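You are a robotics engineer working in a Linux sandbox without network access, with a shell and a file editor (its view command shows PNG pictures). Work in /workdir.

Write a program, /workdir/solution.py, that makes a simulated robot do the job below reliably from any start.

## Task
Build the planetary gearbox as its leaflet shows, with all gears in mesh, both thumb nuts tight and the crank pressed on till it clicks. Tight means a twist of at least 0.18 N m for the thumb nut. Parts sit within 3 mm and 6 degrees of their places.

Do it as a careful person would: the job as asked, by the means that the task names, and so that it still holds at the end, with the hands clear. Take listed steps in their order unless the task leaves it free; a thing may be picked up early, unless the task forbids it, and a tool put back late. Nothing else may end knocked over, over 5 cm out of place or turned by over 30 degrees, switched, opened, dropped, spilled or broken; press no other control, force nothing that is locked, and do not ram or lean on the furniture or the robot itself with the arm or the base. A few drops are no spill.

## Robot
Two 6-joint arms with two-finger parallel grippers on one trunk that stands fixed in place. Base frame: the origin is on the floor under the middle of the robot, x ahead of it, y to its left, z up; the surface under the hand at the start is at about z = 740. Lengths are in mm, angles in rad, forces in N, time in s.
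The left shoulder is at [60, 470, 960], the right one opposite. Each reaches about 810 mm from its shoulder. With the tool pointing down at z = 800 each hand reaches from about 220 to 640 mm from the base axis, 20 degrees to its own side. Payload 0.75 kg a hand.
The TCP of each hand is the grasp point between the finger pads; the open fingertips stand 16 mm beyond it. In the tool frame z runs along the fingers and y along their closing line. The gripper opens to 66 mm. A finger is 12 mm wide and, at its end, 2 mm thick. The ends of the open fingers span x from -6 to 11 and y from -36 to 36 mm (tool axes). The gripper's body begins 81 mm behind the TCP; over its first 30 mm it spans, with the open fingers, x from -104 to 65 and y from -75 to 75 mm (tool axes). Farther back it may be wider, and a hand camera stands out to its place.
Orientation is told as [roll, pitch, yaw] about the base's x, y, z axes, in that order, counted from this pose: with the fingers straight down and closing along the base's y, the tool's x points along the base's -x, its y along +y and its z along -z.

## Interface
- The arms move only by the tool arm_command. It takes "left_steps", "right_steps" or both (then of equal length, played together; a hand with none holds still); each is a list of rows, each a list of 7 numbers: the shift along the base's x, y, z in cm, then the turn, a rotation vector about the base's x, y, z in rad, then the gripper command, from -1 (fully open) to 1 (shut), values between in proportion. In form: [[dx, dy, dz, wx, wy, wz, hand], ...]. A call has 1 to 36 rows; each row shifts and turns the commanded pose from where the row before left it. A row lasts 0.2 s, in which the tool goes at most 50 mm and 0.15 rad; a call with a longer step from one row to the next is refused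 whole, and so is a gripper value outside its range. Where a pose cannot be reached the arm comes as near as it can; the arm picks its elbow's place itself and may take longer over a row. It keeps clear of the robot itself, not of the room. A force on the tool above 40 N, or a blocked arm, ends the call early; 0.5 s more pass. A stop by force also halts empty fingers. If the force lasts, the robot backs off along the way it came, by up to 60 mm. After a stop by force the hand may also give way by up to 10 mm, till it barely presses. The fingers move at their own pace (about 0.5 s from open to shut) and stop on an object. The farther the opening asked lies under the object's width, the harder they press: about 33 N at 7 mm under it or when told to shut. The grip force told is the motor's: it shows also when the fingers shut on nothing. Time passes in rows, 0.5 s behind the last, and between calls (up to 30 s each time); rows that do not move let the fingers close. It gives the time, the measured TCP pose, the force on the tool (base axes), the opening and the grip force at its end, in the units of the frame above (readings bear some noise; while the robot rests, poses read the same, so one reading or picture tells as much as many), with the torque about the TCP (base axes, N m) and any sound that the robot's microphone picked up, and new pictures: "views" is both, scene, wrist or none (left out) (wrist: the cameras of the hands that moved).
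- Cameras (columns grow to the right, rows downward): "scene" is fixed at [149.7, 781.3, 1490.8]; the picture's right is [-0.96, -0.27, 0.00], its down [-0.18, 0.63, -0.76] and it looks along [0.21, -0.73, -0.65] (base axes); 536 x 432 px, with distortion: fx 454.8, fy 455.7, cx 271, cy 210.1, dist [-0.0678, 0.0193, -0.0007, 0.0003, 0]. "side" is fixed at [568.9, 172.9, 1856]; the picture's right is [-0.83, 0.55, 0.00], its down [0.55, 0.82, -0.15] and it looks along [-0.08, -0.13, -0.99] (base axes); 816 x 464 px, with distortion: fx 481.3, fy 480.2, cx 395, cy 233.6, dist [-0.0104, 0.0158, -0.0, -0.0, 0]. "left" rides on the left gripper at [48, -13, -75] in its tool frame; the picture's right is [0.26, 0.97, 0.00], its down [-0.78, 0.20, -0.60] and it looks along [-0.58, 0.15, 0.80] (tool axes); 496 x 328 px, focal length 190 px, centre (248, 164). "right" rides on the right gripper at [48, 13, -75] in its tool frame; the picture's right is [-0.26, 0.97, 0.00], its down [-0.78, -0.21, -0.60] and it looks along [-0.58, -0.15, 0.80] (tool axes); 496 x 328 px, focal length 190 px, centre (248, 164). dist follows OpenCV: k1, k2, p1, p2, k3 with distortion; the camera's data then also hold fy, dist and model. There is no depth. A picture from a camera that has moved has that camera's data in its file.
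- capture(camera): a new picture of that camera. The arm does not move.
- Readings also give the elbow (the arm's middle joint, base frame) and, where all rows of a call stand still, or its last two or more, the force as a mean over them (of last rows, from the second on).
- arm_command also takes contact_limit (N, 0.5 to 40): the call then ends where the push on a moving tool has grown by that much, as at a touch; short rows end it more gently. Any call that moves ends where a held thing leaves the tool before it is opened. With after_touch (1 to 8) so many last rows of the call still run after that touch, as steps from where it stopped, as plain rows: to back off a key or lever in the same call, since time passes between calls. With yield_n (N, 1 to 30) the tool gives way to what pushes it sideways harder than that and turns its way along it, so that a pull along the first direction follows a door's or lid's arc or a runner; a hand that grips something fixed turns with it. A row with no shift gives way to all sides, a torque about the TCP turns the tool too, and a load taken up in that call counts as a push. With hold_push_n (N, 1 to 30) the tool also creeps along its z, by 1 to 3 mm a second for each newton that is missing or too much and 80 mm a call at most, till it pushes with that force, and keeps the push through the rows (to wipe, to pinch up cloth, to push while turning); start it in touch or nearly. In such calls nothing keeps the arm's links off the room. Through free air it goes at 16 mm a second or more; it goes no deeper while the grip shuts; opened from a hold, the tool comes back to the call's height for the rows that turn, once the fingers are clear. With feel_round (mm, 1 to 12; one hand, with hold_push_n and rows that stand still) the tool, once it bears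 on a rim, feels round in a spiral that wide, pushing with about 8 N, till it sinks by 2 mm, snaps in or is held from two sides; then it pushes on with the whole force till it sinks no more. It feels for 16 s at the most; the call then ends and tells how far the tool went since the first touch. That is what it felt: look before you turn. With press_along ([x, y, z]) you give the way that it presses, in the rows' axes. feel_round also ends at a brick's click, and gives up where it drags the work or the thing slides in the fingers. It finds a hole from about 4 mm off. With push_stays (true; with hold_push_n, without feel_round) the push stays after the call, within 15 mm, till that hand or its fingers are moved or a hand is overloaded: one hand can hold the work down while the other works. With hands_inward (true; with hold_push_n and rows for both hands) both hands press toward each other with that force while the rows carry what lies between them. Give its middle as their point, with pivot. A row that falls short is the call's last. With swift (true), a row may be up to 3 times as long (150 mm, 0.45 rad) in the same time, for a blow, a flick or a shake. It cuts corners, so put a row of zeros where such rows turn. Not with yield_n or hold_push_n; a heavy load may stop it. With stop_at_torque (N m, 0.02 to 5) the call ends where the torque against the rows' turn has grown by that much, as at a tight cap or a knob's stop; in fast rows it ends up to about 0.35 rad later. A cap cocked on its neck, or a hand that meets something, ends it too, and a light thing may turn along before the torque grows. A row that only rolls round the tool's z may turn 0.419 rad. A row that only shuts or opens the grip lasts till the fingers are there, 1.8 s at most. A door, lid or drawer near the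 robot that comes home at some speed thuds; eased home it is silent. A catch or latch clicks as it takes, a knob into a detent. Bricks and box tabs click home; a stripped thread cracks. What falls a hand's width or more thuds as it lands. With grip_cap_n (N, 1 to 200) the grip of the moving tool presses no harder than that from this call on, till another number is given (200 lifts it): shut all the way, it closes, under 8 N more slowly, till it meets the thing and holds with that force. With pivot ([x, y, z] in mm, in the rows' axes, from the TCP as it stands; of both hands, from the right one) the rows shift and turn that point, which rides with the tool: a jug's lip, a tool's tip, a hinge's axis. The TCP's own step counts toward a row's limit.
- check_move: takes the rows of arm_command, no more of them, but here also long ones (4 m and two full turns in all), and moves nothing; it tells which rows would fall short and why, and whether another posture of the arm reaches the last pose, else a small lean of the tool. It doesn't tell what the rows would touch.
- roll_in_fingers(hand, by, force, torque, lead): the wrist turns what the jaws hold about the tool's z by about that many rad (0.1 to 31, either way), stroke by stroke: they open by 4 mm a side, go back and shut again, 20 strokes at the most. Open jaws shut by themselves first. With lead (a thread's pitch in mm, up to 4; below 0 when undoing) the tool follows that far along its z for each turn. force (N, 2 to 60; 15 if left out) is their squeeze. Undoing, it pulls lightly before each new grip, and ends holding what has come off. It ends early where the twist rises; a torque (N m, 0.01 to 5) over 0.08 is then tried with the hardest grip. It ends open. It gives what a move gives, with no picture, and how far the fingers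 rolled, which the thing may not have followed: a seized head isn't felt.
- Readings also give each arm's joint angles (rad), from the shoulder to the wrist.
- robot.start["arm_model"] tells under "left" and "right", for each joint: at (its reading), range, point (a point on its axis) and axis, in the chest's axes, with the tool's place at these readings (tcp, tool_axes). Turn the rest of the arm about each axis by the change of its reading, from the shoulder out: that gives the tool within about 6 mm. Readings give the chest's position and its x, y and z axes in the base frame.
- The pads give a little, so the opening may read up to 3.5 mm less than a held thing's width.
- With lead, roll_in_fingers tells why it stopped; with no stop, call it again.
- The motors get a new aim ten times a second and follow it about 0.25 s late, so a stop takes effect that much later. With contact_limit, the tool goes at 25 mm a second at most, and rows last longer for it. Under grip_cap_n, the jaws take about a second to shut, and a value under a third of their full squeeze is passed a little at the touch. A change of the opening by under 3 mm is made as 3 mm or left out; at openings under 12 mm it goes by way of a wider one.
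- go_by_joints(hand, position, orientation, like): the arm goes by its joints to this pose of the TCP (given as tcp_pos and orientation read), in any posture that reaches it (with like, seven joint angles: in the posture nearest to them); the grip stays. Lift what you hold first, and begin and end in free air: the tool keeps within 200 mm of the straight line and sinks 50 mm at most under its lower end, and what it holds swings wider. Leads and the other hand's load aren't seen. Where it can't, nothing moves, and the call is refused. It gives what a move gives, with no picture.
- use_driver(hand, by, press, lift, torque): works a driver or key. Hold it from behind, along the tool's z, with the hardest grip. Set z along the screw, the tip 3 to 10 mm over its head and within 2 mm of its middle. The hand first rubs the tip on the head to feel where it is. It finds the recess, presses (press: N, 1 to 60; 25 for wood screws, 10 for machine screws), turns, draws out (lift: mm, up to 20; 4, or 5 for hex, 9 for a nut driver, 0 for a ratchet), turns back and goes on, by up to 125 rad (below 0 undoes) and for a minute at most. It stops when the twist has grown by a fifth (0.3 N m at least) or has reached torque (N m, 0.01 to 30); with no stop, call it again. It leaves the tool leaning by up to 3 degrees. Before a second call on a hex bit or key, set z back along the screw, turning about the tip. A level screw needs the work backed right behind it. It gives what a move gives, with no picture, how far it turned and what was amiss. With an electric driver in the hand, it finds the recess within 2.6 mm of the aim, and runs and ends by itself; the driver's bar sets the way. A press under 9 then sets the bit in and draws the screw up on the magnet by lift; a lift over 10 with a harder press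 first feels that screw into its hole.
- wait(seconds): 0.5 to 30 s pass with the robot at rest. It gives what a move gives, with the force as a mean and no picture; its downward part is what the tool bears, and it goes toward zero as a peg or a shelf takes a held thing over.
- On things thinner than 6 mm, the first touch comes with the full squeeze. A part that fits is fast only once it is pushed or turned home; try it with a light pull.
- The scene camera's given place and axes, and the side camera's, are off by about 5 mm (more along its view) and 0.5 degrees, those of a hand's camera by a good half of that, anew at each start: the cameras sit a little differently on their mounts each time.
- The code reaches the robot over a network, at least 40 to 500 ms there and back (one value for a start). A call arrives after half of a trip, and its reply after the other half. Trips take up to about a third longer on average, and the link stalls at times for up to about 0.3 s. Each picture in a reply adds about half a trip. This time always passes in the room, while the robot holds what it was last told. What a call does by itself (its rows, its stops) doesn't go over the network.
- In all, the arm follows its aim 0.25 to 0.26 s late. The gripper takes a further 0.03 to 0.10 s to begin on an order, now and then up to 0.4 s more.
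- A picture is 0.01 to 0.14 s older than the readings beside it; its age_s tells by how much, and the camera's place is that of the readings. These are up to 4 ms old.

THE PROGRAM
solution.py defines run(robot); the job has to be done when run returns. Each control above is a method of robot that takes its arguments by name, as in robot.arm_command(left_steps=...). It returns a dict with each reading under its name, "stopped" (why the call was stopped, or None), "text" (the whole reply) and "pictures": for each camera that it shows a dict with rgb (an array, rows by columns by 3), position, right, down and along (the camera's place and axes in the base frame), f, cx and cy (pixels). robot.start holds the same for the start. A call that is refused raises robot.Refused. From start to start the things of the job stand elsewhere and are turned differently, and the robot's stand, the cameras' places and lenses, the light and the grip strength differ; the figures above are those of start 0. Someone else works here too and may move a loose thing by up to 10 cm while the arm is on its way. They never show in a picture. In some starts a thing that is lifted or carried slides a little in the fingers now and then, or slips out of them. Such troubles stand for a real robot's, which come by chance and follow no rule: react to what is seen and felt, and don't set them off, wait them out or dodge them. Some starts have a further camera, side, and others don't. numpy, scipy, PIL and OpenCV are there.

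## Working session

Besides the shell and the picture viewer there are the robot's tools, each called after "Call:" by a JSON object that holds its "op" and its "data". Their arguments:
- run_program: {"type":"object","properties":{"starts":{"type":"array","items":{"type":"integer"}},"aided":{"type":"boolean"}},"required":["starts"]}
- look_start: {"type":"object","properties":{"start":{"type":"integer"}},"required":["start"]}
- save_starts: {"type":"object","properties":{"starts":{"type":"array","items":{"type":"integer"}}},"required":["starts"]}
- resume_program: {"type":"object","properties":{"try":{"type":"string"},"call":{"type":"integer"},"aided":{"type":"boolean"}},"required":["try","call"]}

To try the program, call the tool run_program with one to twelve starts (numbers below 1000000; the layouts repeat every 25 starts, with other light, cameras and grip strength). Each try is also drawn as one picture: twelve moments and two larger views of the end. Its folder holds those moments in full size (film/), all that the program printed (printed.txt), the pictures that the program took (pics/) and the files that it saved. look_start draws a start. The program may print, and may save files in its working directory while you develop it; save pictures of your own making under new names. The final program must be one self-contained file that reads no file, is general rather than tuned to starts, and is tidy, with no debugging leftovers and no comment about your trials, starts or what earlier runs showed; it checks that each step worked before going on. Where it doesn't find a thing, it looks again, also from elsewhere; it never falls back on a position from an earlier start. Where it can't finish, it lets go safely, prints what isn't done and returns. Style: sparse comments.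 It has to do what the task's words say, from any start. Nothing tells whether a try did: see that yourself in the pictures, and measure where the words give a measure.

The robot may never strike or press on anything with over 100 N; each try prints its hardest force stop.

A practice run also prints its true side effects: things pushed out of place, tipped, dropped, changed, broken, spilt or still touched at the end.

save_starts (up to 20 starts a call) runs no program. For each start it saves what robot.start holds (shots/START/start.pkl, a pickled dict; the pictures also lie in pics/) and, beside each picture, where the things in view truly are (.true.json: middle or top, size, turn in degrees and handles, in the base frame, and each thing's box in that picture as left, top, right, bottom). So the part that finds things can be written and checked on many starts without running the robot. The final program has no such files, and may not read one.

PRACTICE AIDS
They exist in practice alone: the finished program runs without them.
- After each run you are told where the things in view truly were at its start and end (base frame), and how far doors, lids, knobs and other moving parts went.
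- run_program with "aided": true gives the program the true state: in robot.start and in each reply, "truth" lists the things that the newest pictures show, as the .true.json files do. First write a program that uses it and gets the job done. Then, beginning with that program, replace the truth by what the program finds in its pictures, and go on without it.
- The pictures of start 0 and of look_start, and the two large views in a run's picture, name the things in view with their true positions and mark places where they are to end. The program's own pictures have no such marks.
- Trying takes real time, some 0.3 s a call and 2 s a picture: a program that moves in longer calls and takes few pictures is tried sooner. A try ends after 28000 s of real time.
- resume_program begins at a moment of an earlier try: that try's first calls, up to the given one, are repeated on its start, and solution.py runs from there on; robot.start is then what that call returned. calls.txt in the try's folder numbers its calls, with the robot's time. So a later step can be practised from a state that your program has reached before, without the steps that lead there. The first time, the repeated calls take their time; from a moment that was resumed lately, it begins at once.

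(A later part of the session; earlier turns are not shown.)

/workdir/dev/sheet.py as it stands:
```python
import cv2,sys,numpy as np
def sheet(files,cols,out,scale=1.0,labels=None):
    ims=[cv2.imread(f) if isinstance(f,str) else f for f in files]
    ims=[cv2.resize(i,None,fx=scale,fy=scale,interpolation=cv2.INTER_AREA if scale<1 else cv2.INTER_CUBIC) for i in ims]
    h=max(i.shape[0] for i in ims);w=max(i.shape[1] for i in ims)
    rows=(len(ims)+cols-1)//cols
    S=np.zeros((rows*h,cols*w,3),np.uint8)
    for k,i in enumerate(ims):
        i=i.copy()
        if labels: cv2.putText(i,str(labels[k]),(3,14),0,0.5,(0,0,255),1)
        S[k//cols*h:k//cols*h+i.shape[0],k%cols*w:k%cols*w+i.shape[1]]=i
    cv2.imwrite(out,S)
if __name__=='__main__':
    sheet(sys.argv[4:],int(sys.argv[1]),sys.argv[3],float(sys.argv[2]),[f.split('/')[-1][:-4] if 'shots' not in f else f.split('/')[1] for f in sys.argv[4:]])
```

View /workdir/dev/v/a.png

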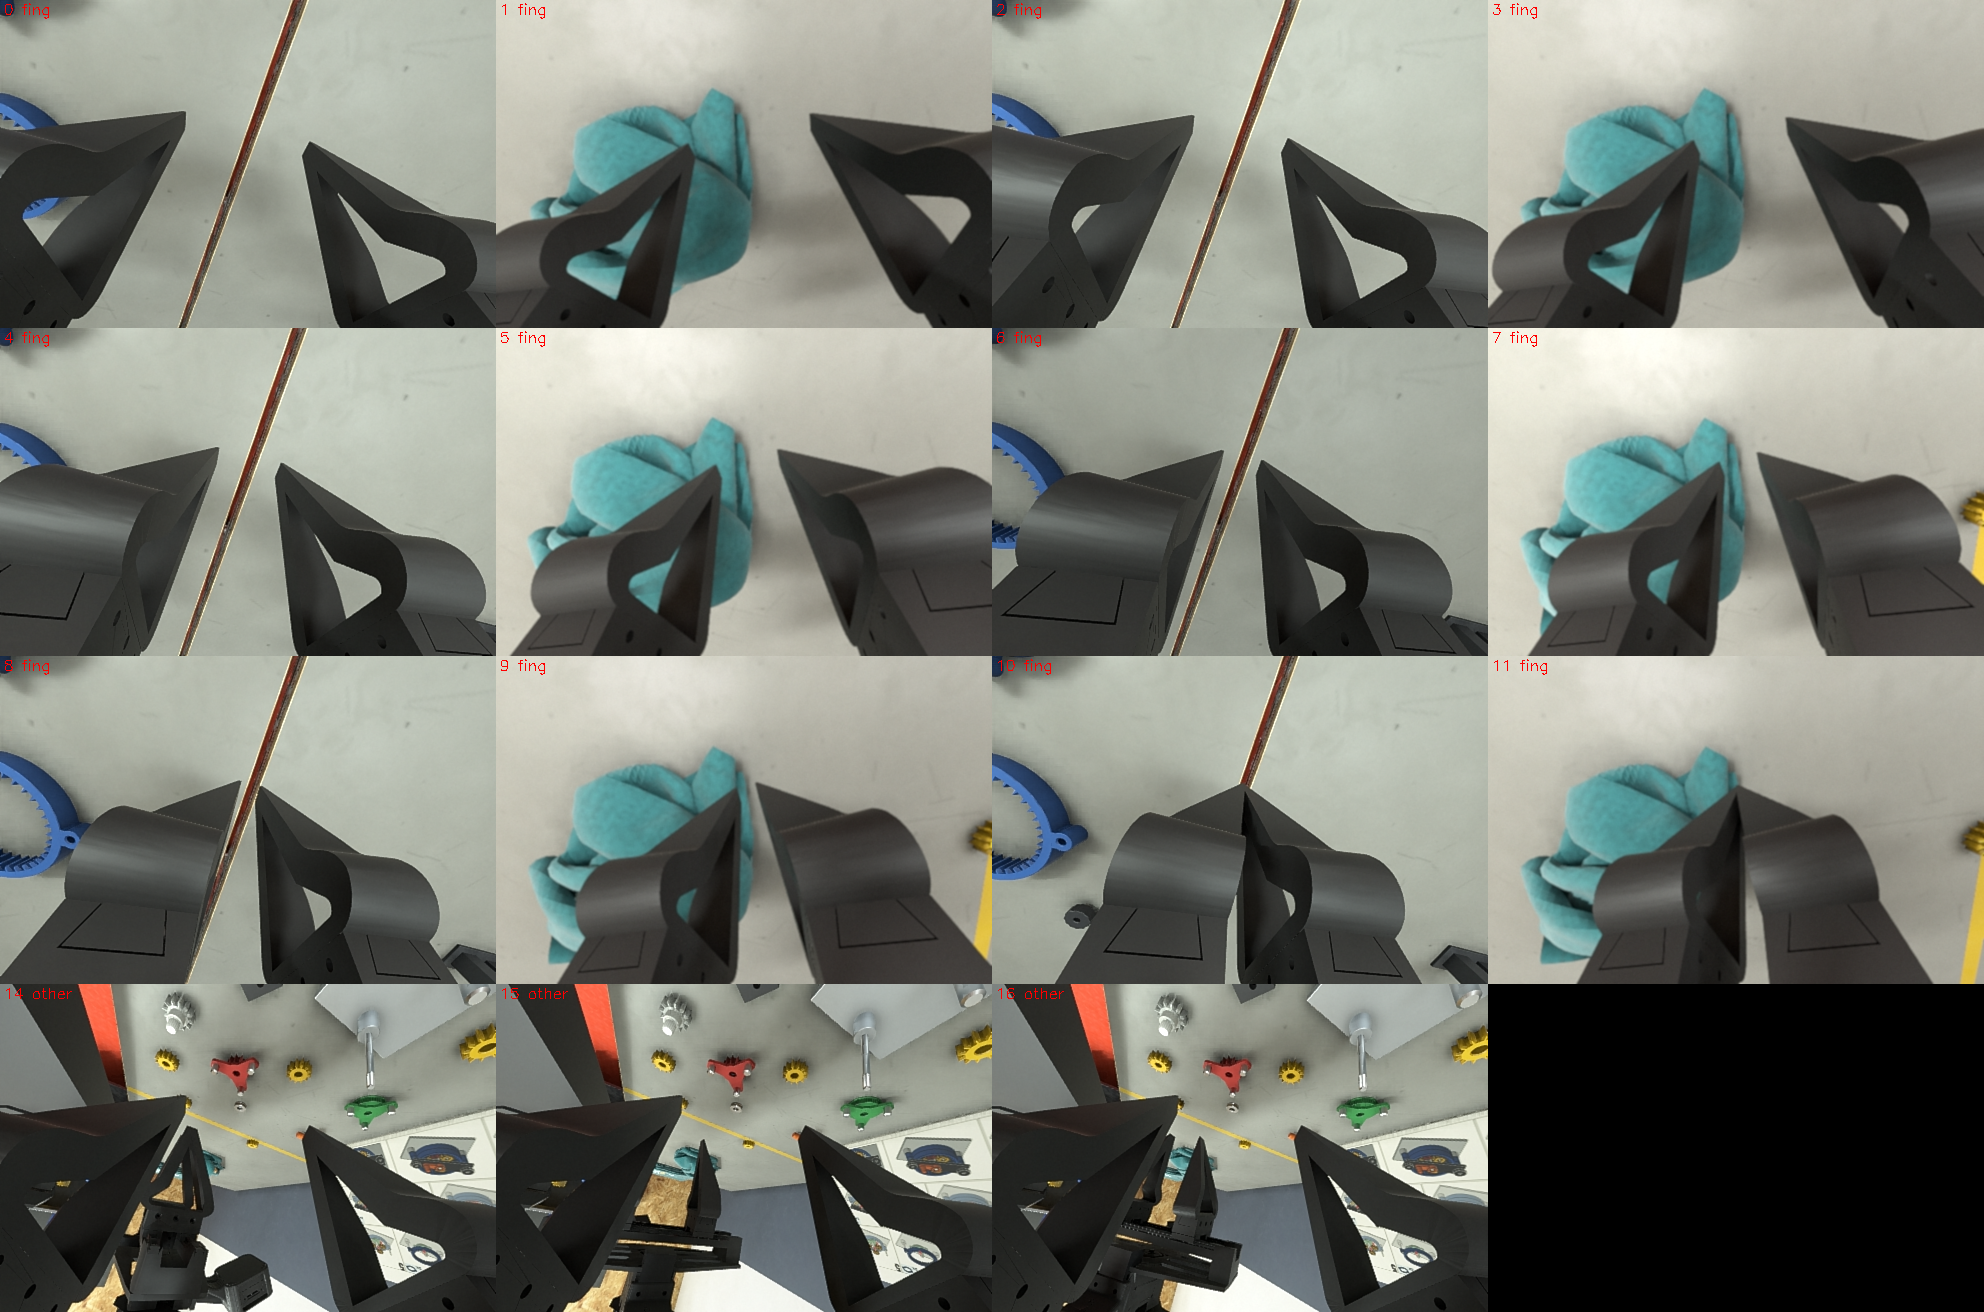

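```bash
cd /workdir; ls; ls src dev runs; wc -l src/*.py dev/*.py; cat src/a_geom.py src/b_shape.py
```

```text
dev
pics
runs
shots
solution.py
src
start0
dev:
cal5.pkl
cal5.py
cal5b.py
crop.py
dims.py
dims2.out
dims2.py
hyst.npy
hyst.py
hyst2.py
kin.py
ov.py
plot.py
pnp0.py
sheet.py
show.py
summ.py
tri.py
v
x1.py
x_lib.py

runs:
003_start0
004_start0
005_start25
006_start25
007_start25
008_start25

src:
a_geom.py
b_shape.py
c_parts.py
d_vision.py
  100 src/a_geom.py
  132 src/b_shape.py
   58 src/c_parts.py
  140 src/d_vision.py
   29 dev/cal5.py
   34 dev/cal5b.py
   13 dev/crop.py
   53 dev/dims.py
    8 dev/dims2.py
   21 dev/hyst.py
   10 dev/hyst2.py
   23 dev/kin.py
   34 dev/ov.py
   16 dev/plot.py
   32 dev/pnp0.py
   14 dev/sheet.py
   11 dev/show.py
    9 dev/summ.py
   11 dev/tri.py
   26 dev/x1.py
   49 dev/x_lib.py
  823 total
"""Builds the planetary gearbox with two soft arms, guided by the hand cameras."""
import cv2
import numpy as np
from scipy.optimize import least_squares
from scipy.spatial import ConvexHull
from scipy.spatial.transform import Rotation

PI = np.pi
DEG = PI / 180
TABLE = 740.0
UP = np.array([0.0, 0.0, 1.0])
DOWN = np.diag([-1.0, 1.0, -1.0])
norm = np.linalg.norm


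# ---------------------------------------------------------------- poses

def rot(w):
    return cv2.Rodrigues(np.asarray(w, float))[0]


def rotvec(R):
    return Rotation.from_matrix(R).as_rotvec()


def rot_y(a):
    return rot([0, a, 0])


def rot_z(a):
    return rot([0, 0, a])


def pose(p=(0, 0, 0), R=None):
    T = np.eye(4)
    T[:3, 3] = p
    if R is not None:
        T[:3, :3] = R
    return T


def flat_pose(x, y, z=TABLE, yaw=0.0):
    return pose([x, y, z], rot_z(yaw))


def inv(T):
    return pose(-T[:3, :3].T @ T[:3, 3], T[:3, :3].T)


def apply(T, P):
    return np.asarray(P, float) @ T[:3, :3].T + T[:3, 3]


def nudged(T, x):
    """T shifted by x[:3] and turned by x[3:], in its own axes."""
    return T @ pose(x[:3], rot(x[3:]))


def offset(A, B):
    D = inv(A) @ B
    return np.r_[D[:3, 3], rotvec(D[:3, :3])]


def shifted(T, d):
    return pose(d) @ T


def turned(T, w, about):
    return pose(about) @ pose(R=rot(w)) @ pose(-np.asarray(about, float)) @ T


def unit(v):
    return v / (norm(v, axis=-1, keepdims=True) + 1e-12)


def wrap(a, period=2 * PI):
    return (a + period / 2) % period - period / 2


def heading(v):
    return np.arctan2(v[1], v[0])


def yaw_of(T):
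    return heading(T[:, 0])


def tilt_of(T):
    return np.arccos(np.clip(T[2, 2], -1, 1))


def polar(r, a):
    return np.array([r * np.cos(a), r * np.sin(a), 0.0])


def aligning(a, b):
    """The shortest rotation vector that takes direction a to b."""
    axis = np.cross(a, b)
    return unit(axis) * np.arctan2(norm(axis), np.dot(a, b))


# ---------------------------------------------------------------- shapes

class Shape:
    """A part made of upright cylinders (x, y, r, z0, z1), convex blocks and bores.

    It keeps sample points along its edges, and voxels to tell what it hides."""
    CELL = 0.5

    def __init__(self, paint, rounds=(), blocks=(), bores=(), metal=(), spacing=1.6):
        self.paint, self.spacing = paint, spacing
        self.rounds = [(*c, True) for c in rounds] + [(*c, False) for c in metal]
        corners = [np.array([[x - r, y - r, z0], [x + r, y + r, z1]]) for x, y, r, z0, z1, _ in self.rounds]
        corners = np.vstack(corners + list(blocks))
        self.low, self.high = corners.min(0), corners.max(0)
        self.origin = self.low - 2 * self.CELL
        self.solid = np.zeros(((self.high - self.origin) / self.CELL).astype(int) + 3, bool)
        edges = []
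        for x, y, r, z0, z1, painted in self.rounds:
            self._fill_round(x, y, r, z0, z1, True)
            edges += [self._rim(x, y, r, z0, 1, -1, painted), self._rim(x, y, r, z1, 1, 1, painted)]
        cut = [(x, y, r, z0, z1, False) for x, y, r, z0, z1 in bores]
        for c in cut:
            self._fill_round(*c)
        for block in blocks:
            edges += self._add_block(block)
        for c in cut:
            if c[2] < 20:
                self._fill_round(*c)
        for x, y, r, z0, z1 in bores:
            edges += [self._rim(x, y, r, z0, -1, -1, True), self._rim(x, y, r, z1, -1, 1, True)]
        edges = np.vstack(edges)
        P, N1, N2 = edges[:, :3], edges[:, 6:9], edges[:, 9:12]
        free = ~self.holds(P + 0.7 * N1 - 0.3 * N2) & ~self.holds(P + 0.7 * N2 - 0.3 * N1)
        blunt = (N1 * N2).sum(1) > 0.5
        self.edges = edges[np.where(blunt, ~self.holds(P + 0.6 * unit(N1 + N2)), free)]

    def _cells(self, low, high):
        a, b = ((np.array([low, high]) - self.origin) / self.CELL).astype(int)
        box = tuple(slice(max(i, 0), min(j + 1, n)) for i, j, n in zip(a, b, self.solid.shape))
        axes = [(np.arange(s.start, s.stop) + 0.5) * self.CELL + o for s, o in zip(box, self.origin)]
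        return self.solid[box], np.meshgrid(*axes, indexing="ij", sparse=True)

    def _fill_round(self, x, y, r, z0, z1, value):
        cells, (X, Y, Z) = self._cells([x - r, y - r, z0], [x + r, y + r, z1])
        cells[((X - x) ** 2 + (Y - y) ** 2 < r * r) & (Z > z0) & (Z < z1)] = value

    def _rim(self, x, y, r, z, outward, upward, painted):
        a = np.linspace(0, 2 * PI, max(16, int(2 * PI * r / self.spacing)), endpoint=False)
        c, s, o = np.cos(a), np.sin(a), np.zeros(len(a))
        return np.c_[x + r * c, y + r * s, o + z, -s, c, o, outward * c, outward * s, o, o, o, o + upward, o + painted]

    def _add_block(self, V):
        hull = ConvexHull(V)
        cells, (X, Y, Z) = self._cells(V.min(0), V.max(0))
        inside = True
        for a, b, c, d in np.unique(hull.equations.round(5), axis=0):
            inside = inside & (a * X + b * Y + c * Z + d < 0)
        cells |= inside
        edges = []
        for i, others in enumerate(hull.neighbors):
            for j in others[others > i]:
                n1, n2 = hull.equations[i, :3], hull.equations[j, :3]
                if n1 @ n2 < 0.99:
                    a, b = V[np.intersect1d(hull.simplices[i], hull.simplices[j])]
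                    n = int(norm(b - a) / self.spacing + 0.3)
                    along = (np.arange(n)[:, None] + 0.5) / max(n, 1)
                    edges.append(np.c_[a + along * (b - a), np.tile(np.r_[unit(b - a), n1, n2, 1], (n, 1))])
        return edges

    def holds(self, P):
        i = ((P - self.origin) / self.CELL).astype(np.int32)
        np.clip(i, 0, np.array(self.solid.shape, np.int32) - 1, out=i)
        return self.solid[i[..., 0], i[..., 1], i[..., 2]]

    def blocks_rays(self, eye, P, beyond=False):
        """Whether the part lies on the way from the eye to each point (or behind it)."""
        length = norm(P - eye, axis=1)
        D = (P - eye) / length[:, None] + 1e-9
        a, b = (self.low - eye) / D, (self.high - eye) / D
        near, far = np.maximum(np.minimum(a, b).max(1), 0), np.maximum(a, b).min(1)
        near, far = (np.maximum(near, length), far) if beyond else (near, np.minimum(far, length))
        hit = np.zeros(len(P), bool)
        k = np.flatnonzero(far > near)
        if len(k):
            n = int(min((far - near)[k].max() / 0.9, 70)) + 2
            t = near[k, None] + (far - near)[k, None] * np.linspace(0, 1, n)
            hit[k] = self.holds(eye + t[..., None] * D[k, None]).any(1)
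        return hit

    def outline(self, eye):
        """The edge points seen from the eye: place, tangent, outward direction, and whether
        the part's paint ends there."""
        rows = [self.edges]
        for x, y, r, z0, z1, painted in self.rounds:
            d = eye[:2] - [x, y]
            if norm(d) > r + 1:
                z = np.arange(z0 + 1, z1 - 0.5, self.spacing)
                for side in (-1, 1):
                    n = polar(1, heading(d) + side * np.arccos(r / norm(d)))
                    toward = 0.1 * np.r_[unit(d), 0]
                    row = np.r_[x + r * n[0], y + r * n[1], 0, UP, n + toward, n - toward, painted]
                    rows.append(row + np.outer(z, np.eye(13)[2]))
        E = np.vstack(rows)
        view = unit(eye - E[:, :3])
        f1, f2 = (E[:, 6:9] * view).sum(1), (E[:, 9:12] * view).sum(1)
        rim = (f1 > 0) != (f2 > 0)
        crease = (np.minimum(f1, f2) > 0.15) & ((E[:, 6:9] * E[:, 9:12]).sum(1) < 0.3)
        keep = (rim | crease) & (np.abs((E[:, 3:6] * view).sum(1)) < 0.97)
        E, view, rim = E[keep], view[keep], rim[keep]
        P, mean = E[:, :3], unit(E[:, 6:9] + E[:, 9:12])
        out = unit(np.cross(E[:, 3:6], view))
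        out *= np.where((out * mean).sum(1) < 0, -1, 1)[:, None]
        probe = P + 0.6 * np.where(rim[:, None], out, mean)
        seen = ~self.blocks_rays(eye, probe)
        border = rim & (E[:, 12] > 0) & ~self.blocks_rays(eye, probe + 0.3 * out, beyond=True)
        return P[seen], E[seen, 3:6], out[seen], border[seen]


def slab(outline, z0, z1):
    return np.array([[x, y, z] for z in (z0, z1) for x, y in outline], float)


def around(block, n, phase=0.0):
    return [block @ rot_z(phase + 2 * PI * k / n).T for k in range(n)]


def tooth(root, tip, root_half, tip_half, z0, z1, point=2.0, drop=1.5):
    """A tooth on the x axis, with pointed ends."""
    flanks = slab([(root, -root_half), (root, root_half), (tip, -tip_half), (tip, tip_half)], z0 + point, z1 - point)
    return np.vstack([flanks, [[root, 0, z0], [root, 0, z1], [tip, 0, z0 + drop], [tip, 0, z1 - drop]]])
```

```bash
cd /workdir; cat src/c_parts.py src/d_vision.py
```

```text
# ---------------------------------------------------------------- the parts

STUD_X, PIN_R = 62.0, 30.0
D = dict(plate=6.0, spacer_r=8.8, spacer_h=28.0, stud_r=2.8, stud_h=92.0, post_r=5.0, post_h=60.5, sx=62.0,
         root=12.0, tip=17.1, rh=2.2, th=0.6, point=1.4, drop=0.9, pl_hole=5.2, pl_phase=0.0,
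         ring_r=54.2, ring_root=47.8, ring_tip=43.0, rrh=2.9, rth=0.7, ear_r=8.3, ear_hole=3.5, ring_phase=0.0, rpoint=1.5, rdrop=0.6,
         g_r=23.7, g_h=12.6, g_p0=14.0, g_p1=19.0, g_top=30.0, pin=4.7, pin_r=30.0, arm_end=36.5, arm_w=6.3, arm_root=13.0, arm_w0=12.1, hub_r=16.0, c_hole=5.2,
         r_p0=17.0, r_p1=22.0, r_top=33.0, r_phase=0.0,
         s_h=15.0, s_r1=9.0, s_h1=25.0, s_r2=6.0, s_top=36.0, s_phase=0.0,
         b_hole=5.3, b_r=12.0, b_h=9.0, br_hole=9.5, br_ear=3.2, n_r=12.5, n_z=4.0, n_hole=3.3,
         k_hub=12.0, k_hub_h=12.0, k_len=34.0, k_w=8.0, k_a0=2.0, k_a1=9.0, k_knob=7.0, k_top=32.0, k_hole=6.2)


def build(name, D=D):
    from types import SimpleNamespace
    d = SimpleNamespace(**D)

    def gear(z1, phase):
        return around(tooth(d.root - 0.5, d.tip, d.rh, d.th, 0, z1, d.point, d.drop), 12, phase)

    def arms(z0, z1):
        return around(slab([(d.arm_root - 8, -d.arm_w0), (d.arm_root - 8, d.arm_w0), (d.arm_end, -d.arm_w), (d.arm_end, d.arm_w)], z0, z1), 3)

    def pins(z0, z1):
        return [(*polar(d.pin_r, k * 2 * PI / 3)[:2], d.pin, z0, z1) for k in range(3)]

    def rect(x, y, z):
        return slab([(-x, -y), (x, -y), (x, y), (-x, y)], 0, z)
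    if name == "base":
        studs = [(s * d.sx, 0, r, z0, z1) for s in (-1, 1) for r, z0, z1 in ((d.spacer_r, d.plate, d.spacer_h), (d.stud_r, d.spacer_h, d.stud_h))]
        return Shape(None, studs + [(0, 0, d.post_r, d.plate, d.post_h)], [rect(78, 55, d.plate)], spacing=2.5)
    if name == "bearing":
        return Shape(None, [(0, 0, d.b_r, 0, d.b_h)], bores=[(0, 0, d.b_hole, 0, d.b_h)], spacing=1.0)
    if name == "planet":
        return Shape("yellow", [(0, 0, d.root, 0, 14)], gear(14, d.pl_phase), [(0, 0, d.pl_hole, 0, 14)], spacing=1.3)
    if name == "ring":
        return Shape("blue", [(0, 0, d.ring_r, 0, 20)] + [(s * d.sx, 0, d.ear_r, 0, 20) for s in (-1, 1)],
                     around(tooth(d.ring_root + 0.5, d.ring_tip, d.rrh, d.rth, 0, 20, d.rpoint, d.rdrop), 36, d.ring_phase),
                     [(0, 0, d.ring_root, 0, 20)] + [(s * d.sx, 0, d.ear_hole, 0, 20) for s in (-1, 1)], spacing=2.2)
    if name == "green":
        return Shape("green", [(0, 0, d.g_r, 0, d.g_h), (0, 0, d.hub_r, d.g_h, d.g_p1)], arms(d.g_p0, d.g_p1), [(0, 0, d.c_hole, 0, d.g_p1)], pins(d.g_p1, d.g_top))
    if name == "red":
        return Shape("red", [(0, 0, d.root, 0, d.r_p0), (0, 0, d.hub_r, d.r_p0, d.r_p1)], arms(d.r_p0, d.r_p1) + gear(d.r_p0 + 1, d.r_phase),
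                     [(0, 0, d.c_hole, 0, d.r_p1)], pins(d.r_p1, d.r_top))
    if name == "sun":
        return Shape(None, [(0, 0, d.root, 0, d.s_h), (0, 0, d.s_r1, d.s_h, d.s_h1), (0, 0, d.s_r2, d.s_h1, d.s_top)], gear(d.s_h, d.s_phase), spacing=1.3)
    if name == "bridge":
        return Shape("black", blocks=[rect(72, 18, 8)], bores=[(0, 0, d.br_hole, 0, 8)] + [(s * d.sx, 0, d.br_ear, 0, 8) for s in (-1, 1)], spacing=2.0)
    if name == "nut":
        return Shape("black", [(0, 0, d.n_r, d.n_z, 14)], bores=[(0, 0, d.n_hole, 0, 14)], metal=[(0, 0, 8, 0, d.n_z)], spacing=1.0)
    if name == "crank":
        return Shape("orange", [(0, 0, d.k_hub, 0, d.k_hub_h), (d.k_len, 0, d.k_w, d.k_a0, d.k_a1), (d.k_len, 0, d.k_knob, d.k_a1, d.k_top)],
                     [slab([(5, -d.k_w), (5, d.k_w), (d.k_len, -d.k_w), (d.k_len, d.k_w)], d.k_a0, d.k_a1)], [(0, 0, d.k_hole, 0, d.k_hub_h)], spacing=1.2)


SHAPES = {n: build(n) for n in "base bearing planet ring green red sun bridge nut crank".split()}


# ---------------------------------------------------------------- pictures

def ramp(x, low, high):
    return np.clip((x - low) / (high - low), 0, 1)


def sample(image, uv):
    flat = uv.reshape(len(uv), -1, 2).astype(np.float32)
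    out = cv2.remap(image, flat, None, cv2.INTER_LINEAR, borderMode=cv2.BORDER_REPLICATE)
    return out.reshape(uv.shape[:-1] + image.shape[2:])


class Picture:
    """A picture, white balanced so that the table top reads 1."""

    def __init__(self, shot):
        self.read = pose(shot["position"], np.c_[shot["right"], shot["down"], shot["along"]])
        self.f, self.centre = shot["f"], np.array([shot["cx"], shot["cy"]]) - 0.5
        self.raw = shot["rgb"].astype(np.float32)
        self.size = np.array(self.raw.shape[1::-1])
        pixels = self.raw[::3, ::3].reshape(-1, 3)
        level = pixels.mean(1)
        grey = pixels[(np.ptp(pixels, axis=1) < 0.22 * level) & (level > 85) & (level < 235)]
        self.white = np.median(grey, 0) if len(grey) > 200 else np.full(3, 150, np.float32)
        self.rgb = self.raw / self.white
        self.free = np.ones(self.raw.shape[:2], np.float32)
        self._paints = {}

    def project(self, Q):
        return Q[..., :2] / np.maximum(Q[..., 2:], 1.0) * self.f + self.centre

    def rays(self, uv):
        uv = (np.asarray(uv, float) - self.centre) / self.f
        return unit(np.concatenate([uv, np.ones(uv.shape[:-1] + (1,))], -1))

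    def inside(self, uv, margin=2):
        return ((uv > margin) & (uv < self.size - 1 - margin)).all(-1)

    def paint(self, name):
        """How much each pixel looks like that paint, from 0 to 1."""
        if name not in self._paints:
            r, g, b = cv2.split(cv2.GaussianBlur(self.rgb, (0, 0), 0.6))
            top = np.maximum(np.maximum(r, g), b) + 0.08
            hue = (g - b) / np.maximum(r - b, 0.02)
            self._paints[name] = {
                "yellow": lambda: ramp((r - b) / top, 0.18, 0.38) * ramp(hue, 0.48, 0.6) * ramp(hue, 1.2, 1.05),
                "orange": lambda: ramp((r - b) / top, 0.25, 0.45) * ramp(hue, 0.15, 0.24) * ramp(hue, 0.58, 0.48),
                "red": lambda: ramp((r - g) / top, 0.15, 0.33) * ramp(hue, 0.24, 0.14),
                "green": lambda: ramp((g - r) / top, 0.12, 0.28) * ramp((g - b) / top, 0.08, 0.18),
                "blue": lambda: ramp((b - r) / top, 0.2, 0.38) * ramp((b - g) / top, 0.1, 0.2),
                "black": lambda: ramp(top, 0.9, 0.6),
            }[name]().astype(np.float32)
        return self._paints[name]


class Edges:
    """The places across a model's edges where the picture has an edge."""
    STEP, PEAKS = 0.5, 4

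    def __init__(self, pic, T, parts, screens, reach):
        eye, found = inv(T)[:3, 3], []
        for shape, place in parts:
            P, along, out, border = shape.outline(apply(inv(place), eye))
            P, along, out = apply(place, P), along @ place[:3, :3].T, out @ place[:3, :3].T
            Q = apply(T, P)
            uv = pic.project(Q)
            keep = pic.inside(uv, 3) & (Q[:, 2] > 15)
            if keep.any():
                keep &= sample(pic.free, uv[:, None])[:, 0] > 0.5
            for other, spot in [*parts, *screens]:
                if spot is not place and keep.any():
                    back = inv(spot)
                    keep[keep] = ~other.blocks_rays(apply(back, eye), apply(back, P[keep] + 0.7 * out[keep]))
            if keep.any():
                P, uv = P[keep], uv[keep]
                t = unit(pic.project(apply(T, P + 0.1 * along[keep])) - uv)
                n = t[:, ::-1] * [1, -1]
                n *= np.sign(((pic.project(apply(T, P + 0.1 * out[keep])) - uv) * n).sum(1) + 1e-9)[:, None]
                found.append((P, uv, n, *self._peaks(pic, uv, n, t, reach, shape.paint, border[keep])))
        self.count = sum(len(f[0]) for f in found)
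        if found:
            self.P, self.uv, self.n, self.at, self.power, self.worth = map(np.concatenate, zip(*found))

    def _peaks(self, pic, uv, n, t, reach, paint, border):
        s = np.arange(-reach - 2, reach + 2.1, self.STEP)
        line = uv[:, None] + s[:, None] * n[:, None]
        colour = sum(sample(pic.rgb, line + k * t[:, None]) for k in (-0.7, 0, 0.7)) / 3
        slope = norm(colour[:, 2:] - colour[:, :-2], axis=2) / (2 * self.STEP * np.sqrt(3))
        slope = cv2.GaussianBlur(slope, (5, 1), 0.9)[:, 2:-2]
        power = slope ** 2 / (slope ** 2 + (0.035 * (colour[:, 3:-3].mean(2) + 0.3)) ** 2)
        worth = np.ones(len(uv))
        if paint:
            like = sample(pic.paint(paint), line)
            within, beyond = like[:, :-6], like[:, 6:]
            power *= np.where(border[:, None], 0.05 + 0.95 * within * (1 - 0.75 * beyond),
                              0.05 + 0.95 * np.maximum(within, beyond))
            worth[~border] = 0.6
        power *= (sample(pic.free, line[:, 3:-3]) > 0.5) & pic.inside(line[:, 3:-3], 1)
        a, b, c = slope[:, :-2], slope[:, 1:-1], slope[:, 2:]
        power = power[:, 1:-1] * ((b > a) & (b >= c)) * (0.5 + 0.5 * b / (b.max(1, keepdims=True) + 1e-6))
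        at = s[4:-4] + self.STEP * np.clip(0.5 * (a - c) / np.minimum(a - 2 * b + c, -1e-9), -1, 1)
        best = np.argsort(-power, axis=1)[:, :self.PEAKS]
        return np.take_along_axis(at, best, 1), np.take_along_axis(power, best, 1), worth

    def pull(self, pic, T, width):
        """Residuals across the edges at pose T, their weights and their Jacobian."""
        Q = apply(T, self.P)
        gap = self.at - ((pic.project(Q) - self.uv) * self.n).sum(1)[:, None]
        w = self.power * np.exp(-0.5 * (gap / width) ** 2)
        mass = w.sum(1)
        residual = (w * gap).sum(1) / (mass + 1e-9)
        g = np.c_[self.n, -(self.n * Q[:, :2]).sum(1) / Q[:, 2]] * (pic.f / Q[:, 2:]) @ T[:3, :3]
        return residual, self.worth * 1.2 * mass / (mass + 0.2), np.c_[g, np.cross(self.P, g)], w.max(1)


class Fit:
    def __init__(self, T, score=0.0, count=0, info=None):
        self.T, self.score, self.count = T, score, count
        self.info = np.zeros((6, 6)) if info is None else info


def fit_pose(pic, parts, T, spread, screens=(), reaches=(8, 4, 2), prior=None):
    """Fits rigidly joined (shape, place) parts to a picture. T takes their frame to the
    camera's; spread is its doubt in mm and rad along their axes. The screens, given in
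    the camera's frame, only hide."""
    prior = T if prior is None else prior
    stiff = np.diag(np.asarray(spread, float) ** -2.0)
    for reach in reaches:
        edges = Edges(pic, T, parts, [(s, inv(T) @ place) for s, place in screens], reach + 1)
        if edges.count < 12:
            return Fit(T)
        for width in np.maximum(reach * np.array([0.6, 0.6, 0.5, 0.4, 0.3, 0.3]), 0.7):
            r, w, J, near = edges.pull(pic, T, width)
            w = w / (1 + 0.4 * width ** 2)
            info = J.T @ (J * w[:, None])
            T = nudged(T, np.linalg.solve(info + stiff, J.T @ (w * r) + stiff @ offset(T, prior)))
    near = edges.pull(pic, T, 0.9)[3]
    return Fit(T, float(np.average(near, weights=edges.worth)), edges.count, info)
```

```bash
cd /workdir; cat dev/x_lib.py dev/x1.py dev/ov.py dev/show.py
```

```text
import numpy as np, os, pickle, time
from scipy.spatial.transform import Rotation as Rot
R0=np.diag([-1.,1,-1])
def rv(w): return Rot.from_rotvec(w).as_matrix()
def lg(R): return Rot.from_matrix(R).as_rotvec()
def Rx(a): return rv([a,0,0])
def Ry(a): return rv([0,a,0])
def Rz(a): return rv([0,0,a])
def tool_R(e): return Rot.from_euler('xyz',e).as_matrix()@R0
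np.set_printoptions(precision=3,suppress=True,linewidth=200)
LOG=[]
class Arm:
    def __init__(s,robot,h):
        s.robot,s.h=robot,h; s.take(robot.start); s.g=1-2*min(1,robot.start[h+'_gripper_width']/65.9); s.cp,s.cR=s.p.copy(),s.R.copy()
    def take(s,r):
        h=s.h; s.r=r; s.p=np.array(r[h+'_tcp_pos']); s.R=tool_R(r[h+'_orientation']); s.f=np.array(r[h+'_ft_force']); s.w=r[h+'_gripper_width']; s.q=np.delete(r[h+'_joint angles'],2)
    def step(s,d=(0,0,0),w=(0,0,0),g=None,n=None,still=0,tag='',**kw):
        if g is not None: s.g=g
        d=np.array(d,float);w=np.array(w,float)
        n=n or int(max(np.linalg.norm(d)/35,np.linalg.norm(w)/0.12))+1
        rows=[[*(d/n/10),*(w/n),s.g]]*n+[[0,0,0,0,0,0,s.g]]*still
        r=s.robot.arm_command(**{s.h+'_steps':rows},**kw)
        s.cp=s.cp+d; s.cR=rv(w)@s.cR; s.take(r); r['tag']=tag; r['hand']=s.h; r['cp']=s.cp.copy(); r['cR']=s.cR.copy(); LOG.append(r)
        if r['stopped'] or 'reach' in r['text']: print('  !',r['stopped'],[l for l in r['text'].split('\n') if 'reach' in l])
        return r
    def go(s,p,R=None,**kw):
        R=s.R if R is None else R
        return s.step(np.array(p)-s.p,lg(R@s.R.T),**kw)
    def snap(s,tag='',cam=None):
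        r=s.robot.capture(camera=cam or s.h); r['tag']=tag; r['hand']=s.h; LOG.append(r); return r
def dump(): pickle.dump(LOG,open('log.pkl','wb'))
SH={'left':np.array([60,470,960.]),'right':np.array([60,-470,960.])};SG={'left':-1,'right':1}
def fk(h,q):
    s=SG[h]
    R=Rz(s*q[0])@Ry(q[1]); p=SH[h]+R@[60,0,300]
    R=R@Ry(q[2]); p=p+R@[0,0,300]
    R=R@Rz(s*q[3])@Ry(q[4])@Rz(s*q[5])
    return p+R@[0,0,200],R
def ik(h,p,R):
    s=SG[h];w=p-200*R[:,2]-SH[h];az=np.arctan2(w[1],w[0]);r=np.hypot(w[0],w[1]);d=np.hypot(r,w[2]);L1=np.hypot(60,300);o=np.arctan2(60,300)
    e=np.arccos(np.clip((d*d-L1*L1-9e4)/(600*L1),-1,1));q2=np.arctan2(r,w[2])-np.arctan2(300*np.sin(e),L1+300*np.cos(e))-o;q4=e+o
    M=(Rz(az)@Ry(q2+q4)).T@R
    return np.array([s*az,q2,q4,s*np.arctan2(M[1,2],M[0,2]),np.arccos(M[2,2]),s*np.arctan2(M[2,1],-M[2,0])])
def jstep(A,dq,**kw):
    p,R=fk(A.h,ik(A.h,A.cp,A.cR)+dq)
    return A.step(p-A.cp,lg(R@A.cR.T),**kw)
def byj(A,p,R):
    r=A.robot.go_by_joints(hand=A.h,position=list(map(float,p)),orientation=list(Rot.from_matrix(R@R0).as_euler('xyz')))
    A.take(r);A.cp=np.array(p,float);A.cR=R;return r
def run(robot):
    L=Arm(robot,'left');Rr=Arm(robot,'right')
    byj(L,[420,520,830],Rz(0)@Ry(0.3)@R0);byj(Rr,[400,-520,830],Rz(0)@Ry(0.3)@R0)
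    for g in(-1,-0.5,0,0.4,0.7,1):
        for A in(L,Rr): A.step(g=g,still=3,views='wrist',tag='fing');print(g,A.w,A.r[A.h+'_finger_force'])
    L.step(g=-1);Rr.step(g=0)
    byj(L,[330,200,950],R0);byj(Rr,[330,-200,950],R0)
    byj(Rr,[330,-60,900],R0)
    byj(L,[330,50,915],Rz(-1.4)@Ry(-0.55)@R0);L.snap('other')
    byj(Rr,[330,-60,900],Rz(1.57)@R0);L.snap('other')
    byj(Rr,[330,-60,900],Rz(2.3)@R0);L.snap('other')
    byj(Rr,[300,-350,950],R0)
    off=np.radians([-1.14,-1.03,1.24,3.69,-1.61,1.77])
    def true_go(p,R,n=2,**kw):
        q=ik('left',np.array(p)-R@[2.8,0,0.9],R)-off;p,R=fk('left',q)
        for i in range(n): L.go(p,R,**kw)
    R=Rz(0)@R0
    L.step(g=0.2)
    true_go([432,120,900],R);true_go([432,120,830],R);true_go([432,120,795],R,views='wrist',tag='post')
    L.step(g=1,still=3,views='wrist',tag='post');print(L.w,L.f,L.p)
    for i in range(6):
        L.step([0,0,6],still=4,views='wrist',tag='post');print(L.w,L.f,L.p,L.r['truth'][0])
    L.step([-30,60,0],[0,0,0.7],still=2,views='wrist',tag='post');print(L.w,L.f,L.p,L.r['truth'][0])
    L.step([0,0,-36],n=8,still=2,views='wrist',tag='post');print(L.w,L.f,L.p,L.r['truth'][0])
    L.step(g=0,still=2);L.step([0,0,120])
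    dump()
import sys,glob,pickle,os
sys.path.insert(0,'dev')
for f in sorted(glob.glob('/workdir/src/[a-d]_*.py')): exec(open(f).read())
from sheet import sheet
np.set_printoptions(precision=2,suppress=True,linewidth=200)
def load(run): return pickle.load(open(glob.glob(f'/workdir/runs/{int(run):03d}_*')[0]+'/log.pkl','rb'))
NAMES={'gearbox base':'base','thrust bearing':'bearing','pulley carrier':'green','geared carrier':'red','ring gear':'ring','planet gear':'planet','sun gear':'sun','bridge bar':'bridge','thumb nut':'nut','hand crank':'crank'}
def true_pose(t):
    n=NAMES[t['name']];S=SHAPES[n];R=rot_z(t['yaw']*DEG)
    c=(S.low+S.high)/2
    if n in('green','red'): c=np.array([5.5,0,c[2]])
    p=np.array(t['centre'])-R@c
    p[2]=t['foot_top_z'][0]
    return n,pose(p,R)
def overlay(pic,items,box=None,size=500,gamma=0.8,pad=12):
    pts=[]
    for S,T in items:
        P,a,o,b=S.outline(inv(T)[:3,3]);Q=apply(T,P);k=Q[:,2]>10;pts.append((pic.project(Q[k]),b[k]))
    if box is None:
        a=np.vstack([p for p,b in pts]);a=a[pic.inside(a,0)]
        if not len(a): a=np.array([[0,0],pic.size])
        c=(a.min(0)+a.max(0))/2;r=np.ptp(a,axis=0).max()/2+pad;s=size/(2*r);W=H=size
    else: c=(pic.size-1)/2;s=box;W,H=(pic.size*s).astype(int)
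    M=np.array([[s,0,W/2-s*c[0]],[0,s,H/2-s*c[1]]])
    im=cv2.warpAffine(pic.raw[:,:,::-1],M,(W,H),flags=cv2.INTER_CUBIC)
    im=(255*(np.clip(im,0,255)/255.)**gamma).astype(np.uint8)
    for uv,b in pts:
        for (u,v),bb in zip(uv@M[:,:2].T+M[:,2],b):
            if abs(u)<5000 and abs(v)<5000: cv2.circle(im,(int(u*8),int(v*8)),8,(255,0,255) if bb else (255,255,0),-1,cv2.LINE_AA,3)
    return im
def dark_free(pic):
    m=(pic.raw.max(2)<85).astype(np.uint8);m[:95]=0
    n,lab=cv2.connectedComponents(m);ids=set(lab[-1])|set(lab[110:,0])|set(lab[110:,-1]);ids.discard(0)
    pic.free=1-cv2.dilate(np.isin(lab,list(ids)).astype(np.float32),np.ones((7,7)))
import pickle,sys,cv2,glob
sys.path.insert(0,'dev')
from sheet import sheet
def load(run): return pickle.load(open(glob.glob(f'runs/{int(run):03d}_*')[0]+'/log.pkl','rb'))
if __name__=='__main__':
    L=load(sys.argv[1]);tags=sys.argv[4:]
    ims=[];lab=[]
    for i,r in enumerate(L):
        if r.get('pictures') and (not tags or r['tag'] in tags):
            for c,p in r['pictures'].items(): ims.append(p['rgb'][:,:,::-1].copy());lab.append(f"{i} {r['tag']}")
    sheet(ims,int(sys.argv[2]),'dev/v/a.png',float(sys.argv[3]),lab)
```

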